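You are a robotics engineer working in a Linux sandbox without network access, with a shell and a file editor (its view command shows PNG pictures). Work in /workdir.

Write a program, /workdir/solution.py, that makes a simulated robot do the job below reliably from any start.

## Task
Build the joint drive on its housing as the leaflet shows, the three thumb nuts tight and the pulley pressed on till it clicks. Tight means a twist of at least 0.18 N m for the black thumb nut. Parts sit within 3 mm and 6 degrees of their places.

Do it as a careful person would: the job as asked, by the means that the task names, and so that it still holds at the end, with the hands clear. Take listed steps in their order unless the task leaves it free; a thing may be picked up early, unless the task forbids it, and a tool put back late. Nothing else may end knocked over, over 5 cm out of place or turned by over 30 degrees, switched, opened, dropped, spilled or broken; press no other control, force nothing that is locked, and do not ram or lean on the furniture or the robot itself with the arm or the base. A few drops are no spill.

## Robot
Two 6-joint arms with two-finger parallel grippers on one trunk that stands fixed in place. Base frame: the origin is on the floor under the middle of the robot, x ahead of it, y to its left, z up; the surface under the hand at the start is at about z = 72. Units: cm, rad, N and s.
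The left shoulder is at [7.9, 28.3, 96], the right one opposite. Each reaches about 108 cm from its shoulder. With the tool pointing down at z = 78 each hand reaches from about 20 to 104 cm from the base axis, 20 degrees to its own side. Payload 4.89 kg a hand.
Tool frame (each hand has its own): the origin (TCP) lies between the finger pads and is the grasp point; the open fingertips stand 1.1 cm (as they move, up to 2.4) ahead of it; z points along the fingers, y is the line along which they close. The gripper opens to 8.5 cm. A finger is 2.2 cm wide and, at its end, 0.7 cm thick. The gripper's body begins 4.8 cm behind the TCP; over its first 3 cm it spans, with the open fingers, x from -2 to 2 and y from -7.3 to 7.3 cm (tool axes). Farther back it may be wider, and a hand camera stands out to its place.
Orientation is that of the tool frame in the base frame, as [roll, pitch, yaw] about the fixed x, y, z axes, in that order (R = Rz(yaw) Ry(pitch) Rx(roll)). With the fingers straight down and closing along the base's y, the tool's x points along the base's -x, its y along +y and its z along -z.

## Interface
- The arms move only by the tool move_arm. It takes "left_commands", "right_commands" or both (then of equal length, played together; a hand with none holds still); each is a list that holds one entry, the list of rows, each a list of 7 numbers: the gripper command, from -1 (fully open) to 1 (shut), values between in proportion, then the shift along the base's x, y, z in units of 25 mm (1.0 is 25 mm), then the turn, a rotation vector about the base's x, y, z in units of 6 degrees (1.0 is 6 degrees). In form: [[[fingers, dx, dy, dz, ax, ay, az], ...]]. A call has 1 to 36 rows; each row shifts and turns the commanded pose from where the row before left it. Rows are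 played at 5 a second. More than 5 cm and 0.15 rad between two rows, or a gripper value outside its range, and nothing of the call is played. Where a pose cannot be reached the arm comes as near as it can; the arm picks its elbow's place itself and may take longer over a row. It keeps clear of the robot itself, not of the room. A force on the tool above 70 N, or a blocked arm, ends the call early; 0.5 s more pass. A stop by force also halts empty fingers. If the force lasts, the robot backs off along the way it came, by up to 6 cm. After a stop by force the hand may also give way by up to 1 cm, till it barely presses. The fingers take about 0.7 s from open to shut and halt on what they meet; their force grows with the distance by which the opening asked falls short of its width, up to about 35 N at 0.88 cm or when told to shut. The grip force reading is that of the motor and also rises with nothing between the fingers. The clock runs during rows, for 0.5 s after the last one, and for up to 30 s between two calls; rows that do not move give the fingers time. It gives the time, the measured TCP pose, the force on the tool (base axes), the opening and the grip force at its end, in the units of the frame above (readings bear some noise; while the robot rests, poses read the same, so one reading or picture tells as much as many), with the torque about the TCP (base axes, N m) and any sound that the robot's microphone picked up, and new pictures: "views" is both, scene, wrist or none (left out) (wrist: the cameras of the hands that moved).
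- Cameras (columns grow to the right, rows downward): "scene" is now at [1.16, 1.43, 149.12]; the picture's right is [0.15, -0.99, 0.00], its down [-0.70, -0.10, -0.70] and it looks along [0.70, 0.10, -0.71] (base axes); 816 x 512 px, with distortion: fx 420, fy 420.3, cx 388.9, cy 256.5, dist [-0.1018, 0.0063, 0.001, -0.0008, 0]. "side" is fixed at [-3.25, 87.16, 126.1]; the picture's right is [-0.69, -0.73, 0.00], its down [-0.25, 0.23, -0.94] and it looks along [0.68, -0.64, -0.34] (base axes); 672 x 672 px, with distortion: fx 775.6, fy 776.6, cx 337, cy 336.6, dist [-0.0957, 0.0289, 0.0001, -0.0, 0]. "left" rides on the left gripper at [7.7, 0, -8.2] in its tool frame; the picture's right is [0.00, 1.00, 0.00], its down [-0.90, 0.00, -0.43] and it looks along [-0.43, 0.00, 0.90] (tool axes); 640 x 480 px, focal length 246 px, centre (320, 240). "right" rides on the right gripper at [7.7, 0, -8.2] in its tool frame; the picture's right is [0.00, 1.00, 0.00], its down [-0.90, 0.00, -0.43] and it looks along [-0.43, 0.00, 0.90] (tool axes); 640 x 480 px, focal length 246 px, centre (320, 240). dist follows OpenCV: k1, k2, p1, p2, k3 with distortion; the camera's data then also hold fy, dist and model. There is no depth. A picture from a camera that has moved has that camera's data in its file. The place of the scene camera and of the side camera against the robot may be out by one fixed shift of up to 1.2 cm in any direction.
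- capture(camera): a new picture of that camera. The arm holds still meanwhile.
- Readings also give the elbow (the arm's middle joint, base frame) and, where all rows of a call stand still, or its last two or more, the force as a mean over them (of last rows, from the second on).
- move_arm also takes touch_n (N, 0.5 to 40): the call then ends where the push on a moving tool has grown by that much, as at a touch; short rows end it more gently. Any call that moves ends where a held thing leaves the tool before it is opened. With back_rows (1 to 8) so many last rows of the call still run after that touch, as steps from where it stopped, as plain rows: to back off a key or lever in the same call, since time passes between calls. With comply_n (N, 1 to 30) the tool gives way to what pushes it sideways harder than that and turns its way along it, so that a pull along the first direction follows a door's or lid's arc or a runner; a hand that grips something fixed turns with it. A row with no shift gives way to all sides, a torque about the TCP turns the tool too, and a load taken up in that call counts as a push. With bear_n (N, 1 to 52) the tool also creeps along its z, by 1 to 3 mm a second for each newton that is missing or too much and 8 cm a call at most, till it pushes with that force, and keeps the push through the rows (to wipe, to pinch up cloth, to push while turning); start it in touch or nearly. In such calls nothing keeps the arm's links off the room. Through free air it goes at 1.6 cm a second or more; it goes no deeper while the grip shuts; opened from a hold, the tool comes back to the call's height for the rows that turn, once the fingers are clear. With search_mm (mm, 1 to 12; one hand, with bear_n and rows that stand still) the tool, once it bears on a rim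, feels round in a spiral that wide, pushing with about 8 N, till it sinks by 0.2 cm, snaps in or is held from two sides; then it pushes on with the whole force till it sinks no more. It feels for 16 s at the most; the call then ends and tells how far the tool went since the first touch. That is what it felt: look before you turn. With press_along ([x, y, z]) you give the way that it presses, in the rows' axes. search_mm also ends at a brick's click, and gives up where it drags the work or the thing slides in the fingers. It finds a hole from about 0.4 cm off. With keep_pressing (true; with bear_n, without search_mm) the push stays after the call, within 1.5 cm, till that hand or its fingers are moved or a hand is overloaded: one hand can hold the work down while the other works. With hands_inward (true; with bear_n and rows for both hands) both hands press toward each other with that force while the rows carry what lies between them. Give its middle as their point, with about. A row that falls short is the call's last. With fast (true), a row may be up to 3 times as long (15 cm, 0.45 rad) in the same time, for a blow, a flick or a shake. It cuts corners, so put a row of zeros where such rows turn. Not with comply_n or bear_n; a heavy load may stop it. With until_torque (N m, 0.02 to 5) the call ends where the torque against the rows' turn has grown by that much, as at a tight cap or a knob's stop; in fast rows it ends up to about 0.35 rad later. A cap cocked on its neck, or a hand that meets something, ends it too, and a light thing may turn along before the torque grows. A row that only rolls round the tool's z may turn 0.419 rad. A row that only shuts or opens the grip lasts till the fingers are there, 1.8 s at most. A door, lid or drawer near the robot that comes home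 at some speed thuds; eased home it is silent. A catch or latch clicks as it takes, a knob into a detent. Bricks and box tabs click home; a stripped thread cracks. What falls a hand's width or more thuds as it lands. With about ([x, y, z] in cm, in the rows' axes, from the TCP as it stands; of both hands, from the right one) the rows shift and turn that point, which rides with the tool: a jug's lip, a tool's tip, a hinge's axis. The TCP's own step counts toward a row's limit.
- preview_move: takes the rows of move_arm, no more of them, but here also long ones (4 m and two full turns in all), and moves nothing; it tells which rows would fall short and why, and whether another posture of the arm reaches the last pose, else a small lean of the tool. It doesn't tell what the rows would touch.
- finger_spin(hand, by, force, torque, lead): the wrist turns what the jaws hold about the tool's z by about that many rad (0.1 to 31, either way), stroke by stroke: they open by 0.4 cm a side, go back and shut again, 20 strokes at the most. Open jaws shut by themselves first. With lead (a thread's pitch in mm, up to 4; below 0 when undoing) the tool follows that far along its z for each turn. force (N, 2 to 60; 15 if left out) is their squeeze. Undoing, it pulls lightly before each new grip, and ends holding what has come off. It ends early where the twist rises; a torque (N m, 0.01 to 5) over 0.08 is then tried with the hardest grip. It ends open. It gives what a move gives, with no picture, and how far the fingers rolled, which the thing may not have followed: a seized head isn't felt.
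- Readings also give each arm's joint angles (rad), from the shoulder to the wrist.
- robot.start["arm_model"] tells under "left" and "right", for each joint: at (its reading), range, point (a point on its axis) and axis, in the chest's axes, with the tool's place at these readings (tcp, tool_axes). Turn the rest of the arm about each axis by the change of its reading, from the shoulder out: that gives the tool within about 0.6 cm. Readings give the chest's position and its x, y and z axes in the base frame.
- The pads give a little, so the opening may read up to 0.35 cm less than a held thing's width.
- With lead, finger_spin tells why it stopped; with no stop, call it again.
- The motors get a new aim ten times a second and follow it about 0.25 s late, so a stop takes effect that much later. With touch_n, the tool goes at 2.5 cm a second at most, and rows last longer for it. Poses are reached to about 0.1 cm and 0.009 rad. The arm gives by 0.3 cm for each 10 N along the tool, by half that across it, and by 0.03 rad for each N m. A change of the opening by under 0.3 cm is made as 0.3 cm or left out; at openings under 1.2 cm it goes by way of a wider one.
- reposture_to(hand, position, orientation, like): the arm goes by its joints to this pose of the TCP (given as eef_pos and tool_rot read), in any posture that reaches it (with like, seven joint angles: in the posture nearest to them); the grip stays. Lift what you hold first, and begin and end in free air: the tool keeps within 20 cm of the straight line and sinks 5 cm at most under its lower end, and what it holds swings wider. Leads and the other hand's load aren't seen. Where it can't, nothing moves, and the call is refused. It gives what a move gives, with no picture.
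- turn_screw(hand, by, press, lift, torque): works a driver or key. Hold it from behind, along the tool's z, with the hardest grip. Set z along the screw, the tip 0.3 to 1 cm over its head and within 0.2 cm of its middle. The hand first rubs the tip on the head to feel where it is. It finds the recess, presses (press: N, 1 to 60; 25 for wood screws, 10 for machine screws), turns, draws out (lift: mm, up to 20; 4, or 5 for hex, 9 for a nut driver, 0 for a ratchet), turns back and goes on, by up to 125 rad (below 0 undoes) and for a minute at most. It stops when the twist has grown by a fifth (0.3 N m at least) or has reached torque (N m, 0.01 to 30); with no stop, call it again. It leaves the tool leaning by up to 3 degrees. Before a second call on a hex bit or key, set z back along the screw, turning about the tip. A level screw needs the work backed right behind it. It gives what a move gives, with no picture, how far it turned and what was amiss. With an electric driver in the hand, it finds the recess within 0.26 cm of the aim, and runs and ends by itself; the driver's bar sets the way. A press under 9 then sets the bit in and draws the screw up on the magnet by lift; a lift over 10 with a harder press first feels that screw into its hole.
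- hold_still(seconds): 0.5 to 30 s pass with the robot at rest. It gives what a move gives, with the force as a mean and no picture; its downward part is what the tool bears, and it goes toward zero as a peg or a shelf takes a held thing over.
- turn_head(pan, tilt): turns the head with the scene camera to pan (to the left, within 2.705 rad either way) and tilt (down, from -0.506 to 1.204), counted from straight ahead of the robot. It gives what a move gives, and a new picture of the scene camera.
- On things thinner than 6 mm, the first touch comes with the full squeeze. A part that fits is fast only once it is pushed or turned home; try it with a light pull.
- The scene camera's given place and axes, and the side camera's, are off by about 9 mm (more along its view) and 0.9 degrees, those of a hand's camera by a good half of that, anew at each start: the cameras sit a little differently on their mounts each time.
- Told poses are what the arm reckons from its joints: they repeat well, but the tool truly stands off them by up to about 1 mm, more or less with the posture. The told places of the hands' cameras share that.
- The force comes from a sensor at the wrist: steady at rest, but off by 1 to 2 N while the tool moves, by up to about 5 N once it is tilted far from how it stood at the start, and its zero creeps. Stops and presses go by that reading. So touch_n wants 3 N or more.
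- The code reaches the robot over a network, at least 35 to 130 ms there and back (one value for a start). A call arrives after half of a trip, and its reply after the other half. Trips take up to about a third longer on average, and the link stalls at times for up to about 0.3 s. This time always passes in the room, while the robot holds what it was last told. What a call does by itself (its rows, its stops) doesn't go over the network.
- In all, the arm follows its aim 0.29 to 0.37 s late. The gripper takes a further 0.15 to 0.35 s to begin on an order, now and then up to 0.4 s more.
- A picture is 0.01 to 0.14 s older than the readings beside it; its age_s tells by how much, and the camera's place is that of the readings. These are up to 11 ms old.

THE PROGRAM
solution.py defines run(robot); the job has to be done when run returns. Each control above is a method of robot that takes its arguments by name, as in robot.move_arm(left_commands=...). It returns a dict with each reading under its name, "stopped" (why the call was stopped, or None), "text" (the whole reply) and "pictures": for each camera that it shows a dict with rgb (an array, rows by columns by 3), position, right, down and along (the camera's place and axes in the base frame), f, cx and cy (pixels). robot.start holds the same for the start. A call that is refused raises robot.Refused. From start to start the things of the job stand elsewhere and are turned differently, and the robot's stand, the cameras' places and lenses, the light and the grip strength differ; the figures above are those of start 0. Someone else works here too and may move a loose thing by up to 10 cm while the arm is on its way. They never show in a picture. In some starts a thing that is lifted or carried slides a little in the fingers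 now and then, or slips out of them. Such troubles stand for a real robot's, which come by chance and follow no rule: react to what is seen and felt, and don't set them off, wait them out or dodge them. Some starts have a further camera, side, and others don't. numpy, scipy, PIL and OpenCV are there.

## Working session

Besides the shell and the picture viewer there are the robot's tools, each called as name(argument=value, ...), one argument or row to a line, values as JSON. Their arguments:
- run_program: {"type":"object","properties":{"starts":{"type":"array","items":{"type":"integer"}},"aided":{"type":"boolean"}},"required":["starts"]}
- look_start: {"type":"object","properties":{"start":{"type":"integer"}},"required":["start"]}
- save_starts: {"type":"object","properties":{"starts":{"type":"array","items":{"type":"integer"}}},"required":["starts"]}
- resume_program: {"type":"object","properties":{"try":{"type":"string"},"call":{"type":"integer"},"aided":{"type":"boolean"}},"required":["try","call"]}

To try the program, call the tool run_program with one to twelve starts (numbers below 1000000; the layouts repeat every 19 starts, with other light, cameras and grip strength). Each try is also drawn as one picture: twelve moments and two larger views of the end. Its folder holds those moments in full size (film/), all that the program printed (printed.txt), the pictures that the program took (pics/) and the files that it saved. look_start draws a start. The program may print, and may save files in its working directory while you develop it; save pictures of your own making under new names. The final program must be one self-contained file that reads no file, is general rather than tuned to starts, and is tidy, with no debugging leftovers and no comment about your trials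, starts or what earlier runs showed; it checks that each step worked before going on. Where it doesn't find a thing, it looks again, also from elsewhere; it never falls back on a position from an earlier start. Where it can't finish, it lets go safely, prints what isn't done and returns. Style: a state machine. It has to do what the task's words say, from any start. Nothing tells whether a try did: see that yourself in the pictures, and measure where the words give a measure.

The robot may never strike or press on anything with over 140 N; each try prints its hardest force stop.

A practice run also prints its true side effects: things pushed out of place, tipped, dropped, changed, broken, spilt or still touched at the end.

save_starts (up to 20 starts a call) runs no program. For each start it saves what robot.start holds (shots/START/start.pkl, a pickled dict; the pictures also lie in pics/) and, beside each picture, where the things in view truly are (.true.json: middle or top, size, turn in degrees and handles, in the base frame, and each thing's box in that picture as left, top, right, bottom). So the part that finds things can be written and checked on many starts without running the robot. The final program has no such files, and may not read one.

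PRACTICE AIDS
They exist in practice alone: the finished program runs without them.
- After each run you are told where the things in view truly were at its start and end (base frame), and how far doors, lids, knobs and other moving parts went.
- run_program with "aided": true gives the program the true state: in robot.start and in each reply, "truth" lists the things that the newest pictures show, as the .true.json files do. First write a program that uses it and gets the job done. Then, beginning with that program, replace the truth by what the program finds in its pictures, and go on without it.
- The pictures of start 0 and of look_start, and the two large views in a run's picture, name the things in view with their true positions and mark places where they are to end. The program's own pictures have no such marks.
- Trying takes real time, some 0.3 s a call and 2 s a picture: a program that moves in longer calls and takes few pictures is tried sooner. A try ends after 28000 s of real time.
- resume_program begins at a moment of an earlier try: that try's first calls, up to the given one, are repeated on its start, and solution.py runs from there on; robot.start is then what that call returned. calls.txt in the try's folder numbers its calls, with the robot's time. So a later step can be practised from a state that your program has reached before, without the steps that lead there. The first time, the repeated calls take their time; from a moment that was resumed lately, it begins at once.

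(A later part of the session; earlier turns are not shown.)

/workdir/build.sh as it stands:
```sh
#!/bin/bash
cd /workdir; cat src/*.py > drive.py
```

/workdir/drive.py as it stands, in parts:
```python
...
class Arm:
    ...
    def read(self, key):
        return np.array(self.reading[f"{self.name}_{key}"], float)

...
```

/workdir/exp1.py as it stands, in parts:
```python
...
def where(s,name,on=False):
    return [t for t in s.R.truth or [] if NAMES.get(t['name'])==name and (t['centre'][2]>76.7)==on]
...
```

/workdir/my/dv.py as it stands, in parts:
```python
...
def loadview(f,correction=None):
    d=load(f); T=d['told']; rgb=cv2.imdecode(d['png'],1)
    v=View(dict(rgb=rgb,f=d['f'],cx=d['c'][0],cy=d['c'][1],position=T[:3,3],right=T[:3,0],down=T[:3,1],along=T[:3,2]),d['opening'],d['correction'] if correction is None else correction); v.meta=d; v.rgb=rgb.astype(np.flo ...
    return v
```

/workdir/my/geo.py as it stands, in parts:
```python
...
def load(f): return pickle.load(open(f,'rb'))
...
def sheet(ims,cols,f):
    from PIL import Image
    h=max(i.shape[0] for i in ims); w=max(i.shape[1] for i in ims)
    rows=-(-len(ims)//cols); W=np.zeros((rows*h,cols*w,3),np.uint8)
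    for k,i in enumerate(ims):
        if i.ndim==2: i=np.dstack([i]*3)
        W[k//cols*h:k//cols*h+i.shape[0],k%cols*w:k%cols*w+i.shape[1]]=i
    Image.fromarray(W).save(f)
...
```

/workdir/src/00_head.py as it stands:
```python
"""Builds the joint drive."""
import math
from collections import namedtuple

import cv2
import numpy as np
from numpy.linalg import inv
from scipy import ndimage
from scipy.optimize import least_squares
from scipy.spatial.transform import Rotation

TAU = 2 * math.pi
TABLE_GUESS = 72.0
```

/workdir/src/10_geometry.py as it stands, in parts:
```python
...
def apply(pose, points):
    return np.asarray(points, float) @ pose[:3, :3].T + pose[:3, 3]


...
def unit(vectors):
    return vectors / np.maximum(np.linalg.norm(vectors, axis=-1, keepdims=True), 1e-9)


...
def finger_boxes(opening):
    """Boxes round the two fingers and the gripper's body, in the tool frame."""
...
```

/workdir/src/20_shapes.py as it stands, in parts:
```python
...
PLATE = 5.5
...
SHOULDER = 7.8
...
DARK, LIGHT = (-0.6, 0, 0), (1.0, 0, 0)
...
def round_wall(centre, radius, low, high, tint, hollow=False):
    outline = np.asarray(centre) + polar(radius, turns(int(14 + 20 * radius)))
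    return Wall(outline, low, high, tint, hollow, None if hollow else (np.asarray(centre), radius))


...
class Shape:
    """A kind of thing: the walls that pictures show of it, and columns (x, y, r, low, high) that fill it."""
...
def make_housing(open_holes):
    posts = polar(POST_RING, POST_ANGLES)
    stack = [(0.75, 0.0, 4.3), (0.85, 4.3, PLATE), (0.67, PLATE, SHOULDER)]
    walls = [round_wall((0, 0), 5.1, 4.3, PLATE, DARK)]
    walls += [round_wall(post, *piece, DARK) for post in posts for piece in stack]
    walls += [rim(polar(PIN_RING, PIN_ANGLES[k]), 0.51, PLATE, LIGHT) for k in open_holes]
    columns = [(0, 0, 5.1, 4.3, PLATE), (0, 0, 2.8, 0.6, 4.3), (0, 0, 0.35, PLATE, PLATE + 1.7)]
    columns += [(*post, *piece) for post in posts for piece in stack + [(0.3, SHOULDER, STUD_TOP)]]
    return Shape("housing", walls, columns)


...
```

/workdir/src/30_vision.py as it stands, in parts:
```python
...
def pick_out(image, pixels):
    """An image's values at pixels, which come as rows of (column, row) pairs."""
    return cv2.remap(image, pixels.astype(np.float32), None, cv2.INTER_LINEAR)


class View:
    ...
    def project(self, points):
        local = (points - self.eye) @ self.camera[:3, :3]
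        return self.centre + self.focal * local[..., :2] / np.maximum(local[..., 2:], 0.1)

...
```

View /workdir/my/a.png

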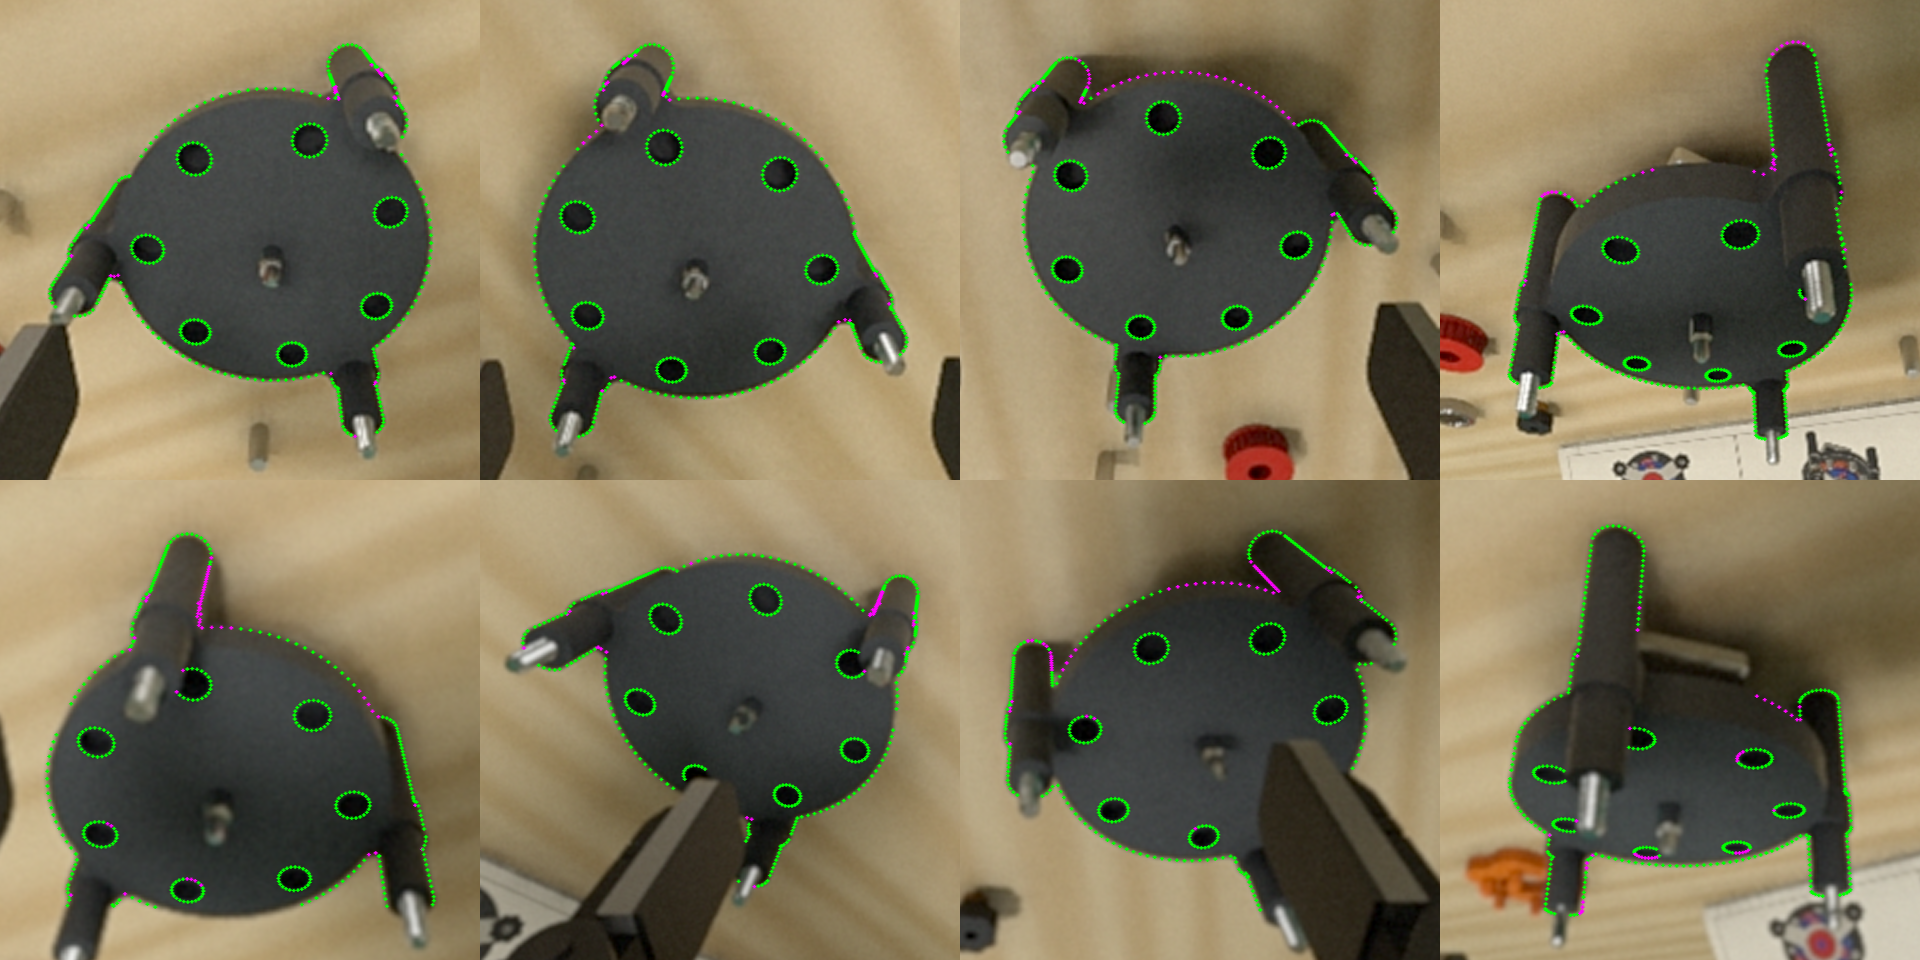

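```bash
cd /workdir; cat > my/c3.py <<'E'
from dv import *
ims=[]
for f in sys.argv[1:]:
    v=loadview(glob.glob('runs/'+f+'*')[0]); q=v.balanced
    L,A,B=cv2.split(v.colours); a=A/(L+.15); b=B/(L+.15)
    wood=((abs(a)<.09)&(b>-.25)&(b<.14)&(L>.4)).astype(np.float32)
    pc=v.focal/(v.eye[2]-72)
    lg=np.log(q+.1)
    s=cv2.GaussianBlur(lg,(0,0),.15*pc)
    big=1.2
    bg=cv2.GaussianBlur(lg*wood[...,None],(0,0),big*pc)/(cv2.GaussianBlur(wood,(0,0),big*pc)[...,None]+1e-3)
    r=s-bg; core=cv2.erode(wood,np.ones((9,9)))>0
    R=r[core]
    for _ in range(3):
        S=np.cov(R.T); W=np.linalg.inv(np.linalg.cholesky(S)); m=np.linalg.norm(R@W.T,axis=1); R=R[m<3.5]
    m=np.linalg.norm(r@W.T,axis=2)
    w=np.linalg.solve(S+1,[-.13,0,.33]); print(w/np.linalg.norm(w),np.sqrt(np.linalg.eigvalsh(S))); z=r@w/np.sqrt(w@S@w)
    ims+=[v.rgb.astype(np.uint8)[:400],np.clip(m*8,0,255).astype(np.uint8)[:400],np.clip(128+z*8,0,255).astype(np.uint8)[:400]]
sheet(ims,3,'my/a.png')
E
ls runs/019_start23 runs/019_start36 | grep top; python3 my/c3.py 019_start23/002 019_start23/015 019_start36/013 009_start16/010
```

```text
013_top_cam_left.vw
014_top_bearing_left.vw
015_top_pin_left.vw
016_top_pin_left.vw
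017_top_nut_left.vw
022_top_flange_right.vw
013_top_pin_left.vw
014_top_pin_left.vw
019_top_flange_right.vw
020_top_nut_right.vw
[ 0.453 -0.815  0.362] [0.002 0.009 0.07 ]
[ 0.44  -0.816  0.375] [0.002 0.009 0.066]
[ 0.42  -0.816  0.396] [0.002 0.012 0.069]
[ 0.482 -0.812  0.33 ] [0.002 0.01  0.066]
```

View /workdir/my/a.png

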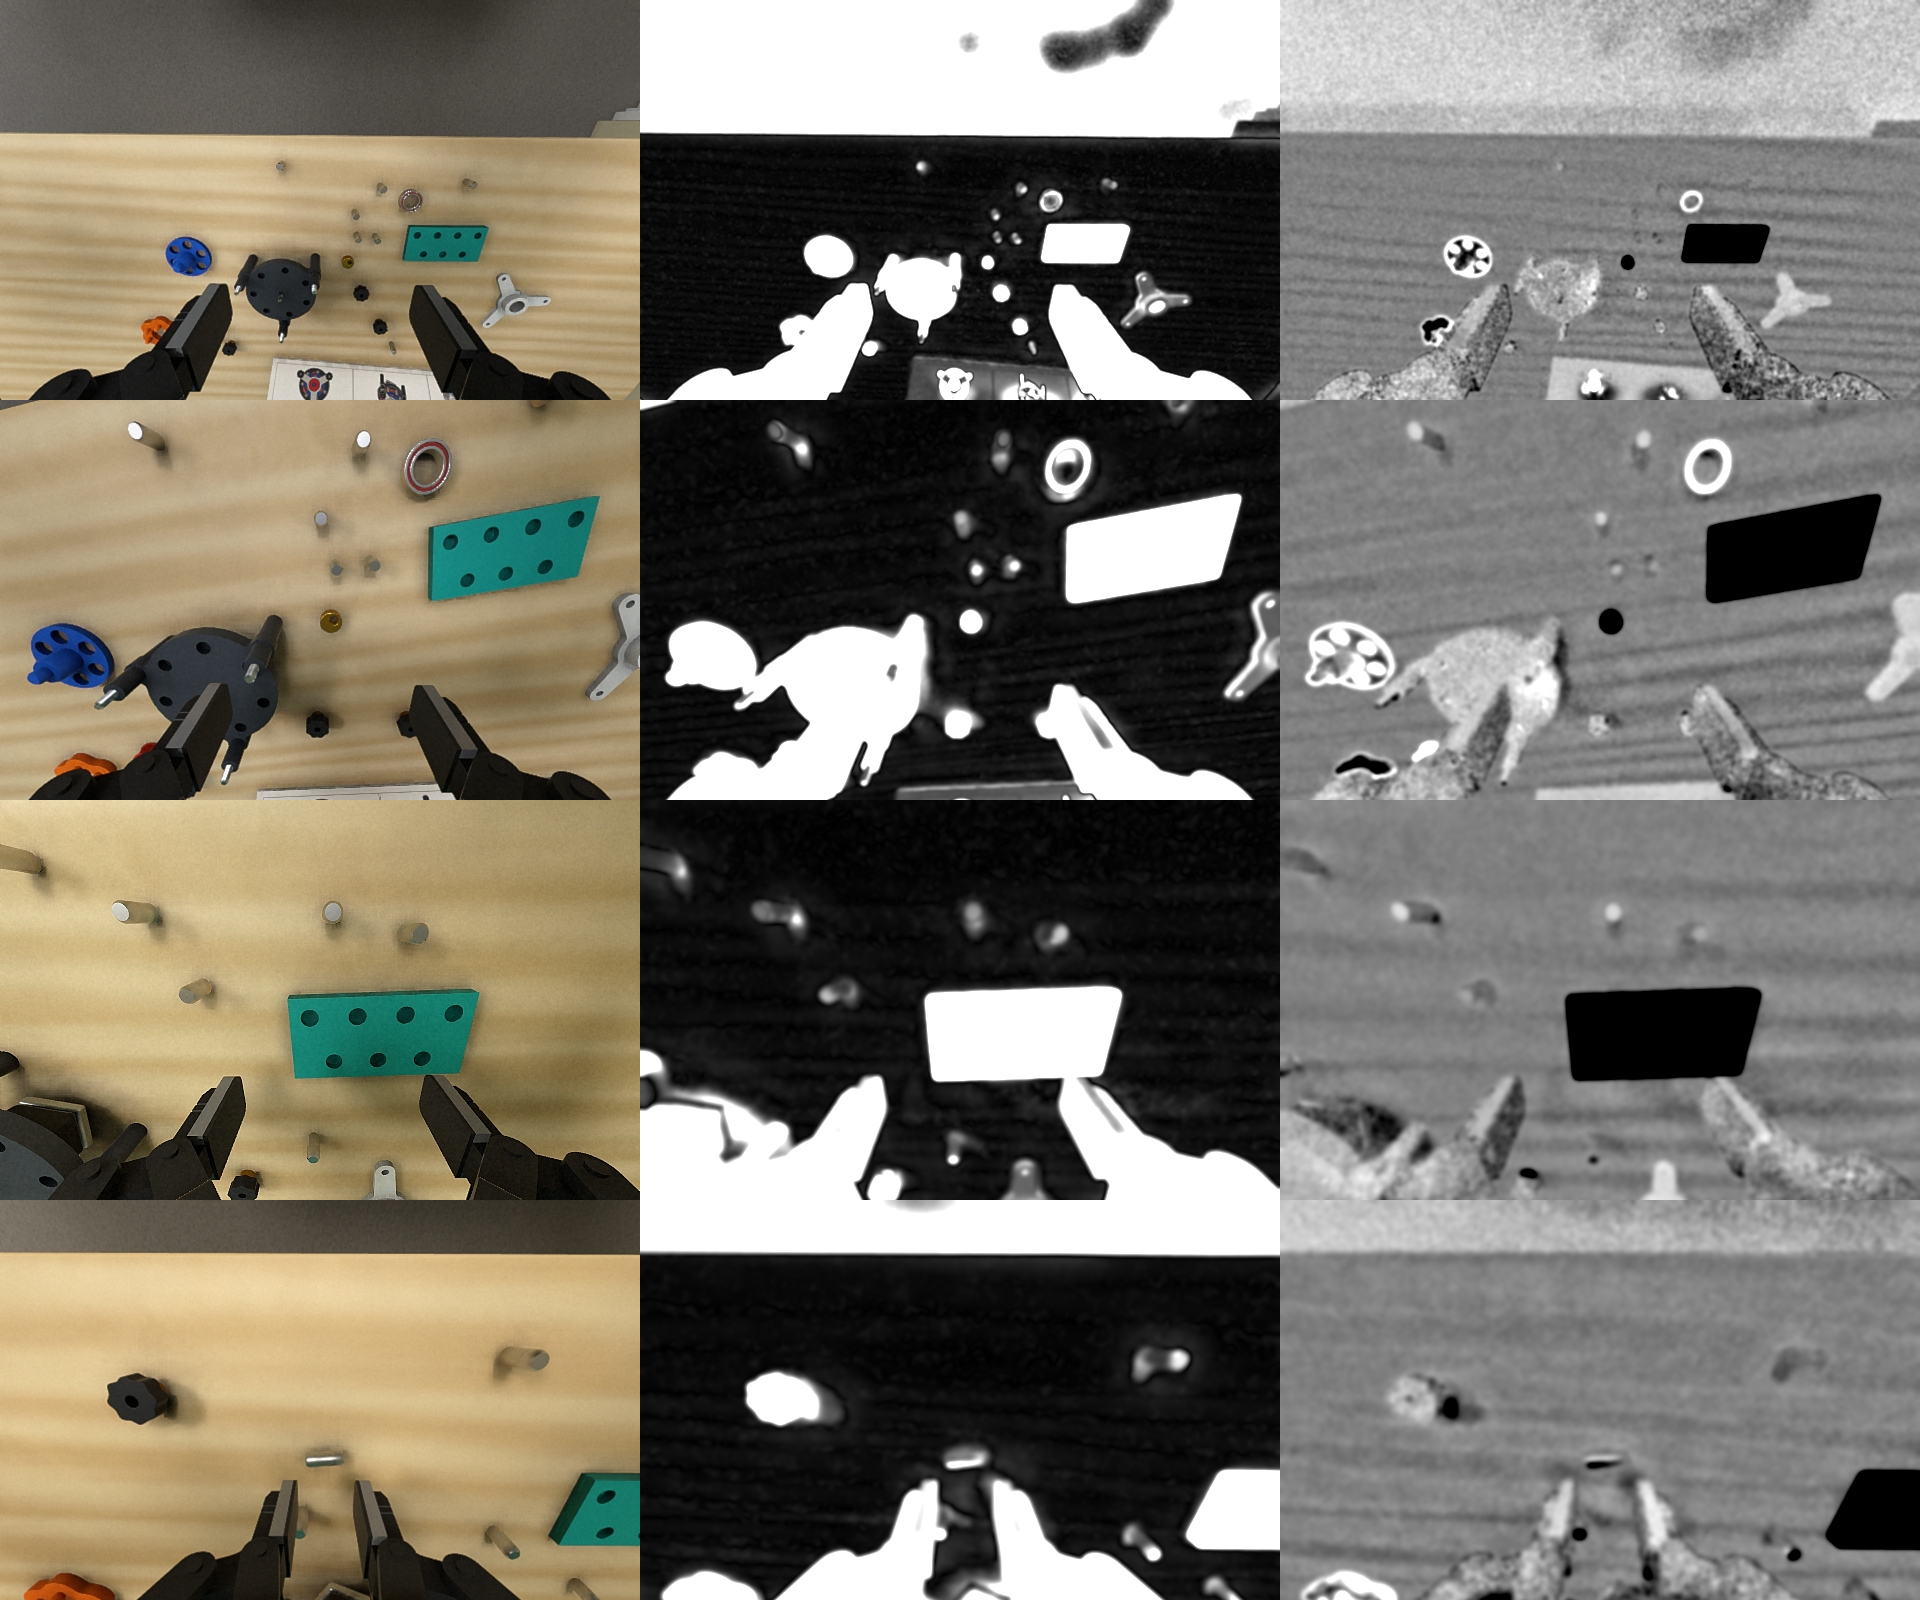

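```bash
cd /workdir; python3 - <<'E'
s=open('src/20_shapes.py').read()
s=s.replace("stack = [(0.75, 0.0, 4.3), (0.85, 4.3, PLATE), (0.67, PLATE, SHOULDER)]","stack = [(0.76, 0.04, 3.5), (0.87, 3.5, PLATE), (0.675, PLATE, SHOULDER)]")
s=s.replace("round_wall((0, 0), 5.1, 4.3, PLATE, DARK)","round_wall((0, 0), 5.085, 4.3, PLATE, DARK)").replace("PIN_ANGLES[k]), 0.51,","PIN_ANGLES[k]), 0.5,")
open('src/20_shapes.py','w').write(s)
E
cat > src/35_bench.py <<'E'
# ---------------------------------------------------------------- finding things on the bench

# Which pixels have a hue, by their lightness, redness and blueness against the wood.
HUES = {
    "wood": lambda light, red, blue: (abs(red) < 0.09) & (blue > -0.25) & (blue < 0.14) & (light > 0.4),
    "dark": lambda light, red, blue: (light < 0.62) & (blue > 0.06) & (blue < 0.6) & (abs(red) < 0.25),
    "white": lambda light, red, blue: (light > 0.72) & (blue > 0.2) & (blue < 0.7) & (abs(red) < 0.25),
    "teal": lambda light, red, blue: (red < -0.45) & (blue < 1.0),
    "blue": lambda light, red, blue: blue > 0.9,
    "orange": lambda light, red, blue: (red > 0.4) & (red < 0.95) & (blue < -0.55),
    "red": lambda light, red, blue: red > 0.95,
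    "brass": lambda light, red, blue: (red < 0.35) & (blue < -0.36),
}

# Each kind's hue, the height and radius of a patch that has it, and the least share of that patch.
Looks = namedtuple("Looks", "hue height radius share")
LOOKS = {
    "housing": Looks("dark", PLATE, 4.6, 0.6),
    "cover": Looks("white", 0.8, 2.6, 0.35),
    "disc": Looks("orange", 1.0, 3.3, 0.35),
    "flange": Looks("blue", 0.7, 3.2, 0.35),
    "pulley": Looks("red", 1.2, 1.7, 0.4),
    "nut": Looks("dark", 1.6, 1.1, 0.45),
    "cam": Looks("brass", 0.8, 0.9, 0.45),
    "bearing": Looks("odd", 0.8, 1.6, 0.7),
    "pin": Looks("odd", 0.8, 0.45, 0.7),
}
CELL = 0.2


def hue_map(view, hue, level):
    """How much each pixel has a hue, from 0 to 1; odd pixels are those that the wood's grain doesn't explain."""
    if hue != "odd":
        light, red, blue = cv2.split(view.colours)
        return HUES[hue](light, red / (light + 0.15), blue / (light + 0.15)).astype(np.float32)
    scale = view.focal / (view.eye[2] - level)
    wood, logs = hue_map(view, "wood", level), np.log(view.balanced + 0.1)
    around = cv2.GaussianBlur(np.dstack([logs * wood[..., None], wood]), (0, 0), 1.2 * scale)
    rest = cv2.GaussianBlur(logs, (0, 0), 0.15 * scale) - around[..., :3] / (around[..., 3:] + 1e-3)
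    grain = rest[cv2.erode(wood, np.ones((9, 9))) > 0][::7]
    if len(grain) < 100:
        return np.ones_like(wood)
    for _ in range(3):
        whiten = inv(np.linalg.cholesky(np.cov(grain.T) + 1e-6 * np.eye(3))).T
        grain = grain[np.linalg.norm(grain @ whiten, axis=1) < 3.5]
    return np.clip((np.linalg.norm(rest @ whiten, axis=2) - 4) / 5, 0, 1).astype(np.float32)


class Chart:
    """Views of a stretch of the bench, laid over each other on a grid. What is known gets masked out of them."""

    def __init__(self, views, level, low, high):
        self.views, self.level, self.hue_maps = views, level, {}
        self.cells = np.stack(np.meshgrid(*(np.arange(a, b, CELL) for a, b in zip(low, high)), indexing="ij"), -1)
        self.masks = [np.ones(view.colours.shape[:2], np.float32) for view in views]
        for view, mask in zip(views, self.masks):
            for box in finger_boxes(view.opening) + [[-0.1], [0.1]]:
                self.blot(mask, view.project(apply(view.tool, list(itertools.product(*box.T)))))

    @staticmethod
    def blot(mask, pixels):
        cv2.fillConvexPoly(mask, cv2.convexHull(np.clip(pixels, -9000, 9000).round().astype(np.int32)), 0)

    def hide(self, thing, margin=0.35):
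        rims = thing.shape.rims
        middles = rims.mean(1, keepdims=True)
        rims = apply(thing.pose, rims + margin * unit((rims - middles) * [1, 1, 0]))
        for view, mask in zip(self.views, self.masks):
            for pixels in view.project(rims):
                self.blot(mask, pixels)

    def layers(self, hue, height):
        """For each view, the hue at a height over each cell, and how much the view counts there."""
        if hue not in self.hue_maps:
            self.hue_maps[hue] = [hue_map(view, hue, self.level) for view in self.views]
        points = np.dstack([self.cells, np.full(self.cells.shape[:2], self.level + height)])
        values, weights = [], []
        for view, mask, image in zip(self.views, self.masks, self.hue_maps[hue]):
            pixels = view.project(points)
            values.append(pick_out(image, pixels))
            weights.append(pick_out(mask, pixels) * (1e3 / ((points - view.eye) ** 2).sum(-1)))
        return np.array(values), np.array(weights)

    def shares(self, looks):
        """The share of a patch round each cell that has a kind's hue; zero where too little of it is in view."""
        values, weights = self.layers(looks.hue, looks.height)
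        seen = weights.sum(0)
        mean = (values * weights).sum(0) / np.maximum(seen, 1e-6)
        patch = cv2.getStructuringElement(cv2.MORPH_ELLIPSE, (2 * round(looks.radius / CELL) + 1,) * 2)
        return cv2.filter2D(mean, -1, patch / patch.sum(), borderType=cv2.BORDER_CONSTANT)

    def nearest_views(self, point, count):
        """The views that show a point, nearest first."""
        showing = [view for view, mask in zip(self.views, self.masks)
                   if pick_out(mask, view.project(point)[None, None]) > 0.5]
        return sorted(showing, key=lambda view: np.linalg.norm(view.eye - point))[:count]


def fixture(name, cells, tops, radius):
    """A thing that is no part of the drive, as columns on cells of the bench."""
    columns = np.c_[cells, np.full(len(cells), radius), np.zeros(len(cells)), tops + np.zeros(len(cells))]
    return Shape(name, [], columns)
E
sed -i 's/^import math/import itertools\nimport math/' src/00_head.py; ./build.sh
cat > my/v3.py <<'E'
from dv import *
cal=load('my/cal019.pkl'); ims=[]
for d in list(cal)[int(sys.argv[1])::4]:
    views=[loadview(f,cal[d][h][0]) for h in cal[d] for f in sorted(glob.glob(f'{d}/*survey_{h}*'))]
    t0=time.time(); ch=Chart(views,72.05,(40,-62),(116,62))
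    v,w=ch.layers('wood',0); seen=w.sum(0)>0; wood=(v*w).sum(0)/np.maximum(w.sum(0),1e-6); anyw=((v>.5)&(w>0)).any(0)
    v,w=ch.layers('white',0); white=(v*w).sum(0)/np.maximum(w.sum(0),1e-6)
    v,w=ch.layers('odd',.8); odd=(v*w).sum(0)/np.maximum(w.sum(0),1e-6); mn=np.where(w>0,v,1).min(0)
    v,w=ch.layers('dark',1.6); dark=(v*w).sum(0)/np.maximum(w.sum(0),1e-6)
    print(time.time()-t0)
    for x in (np.dstack([wood,anyw,seen]),np.dstack([white,dark,dark]),np.dstack([odd,mn,mn])): ims.append((255*x[::-1,::-1]).astype(np.uint8))
sheet(ims,3,'my/a.png')
E
python3 my/v3.py 1
```

```text
0.7010626792907715
0.5874631404876709
```

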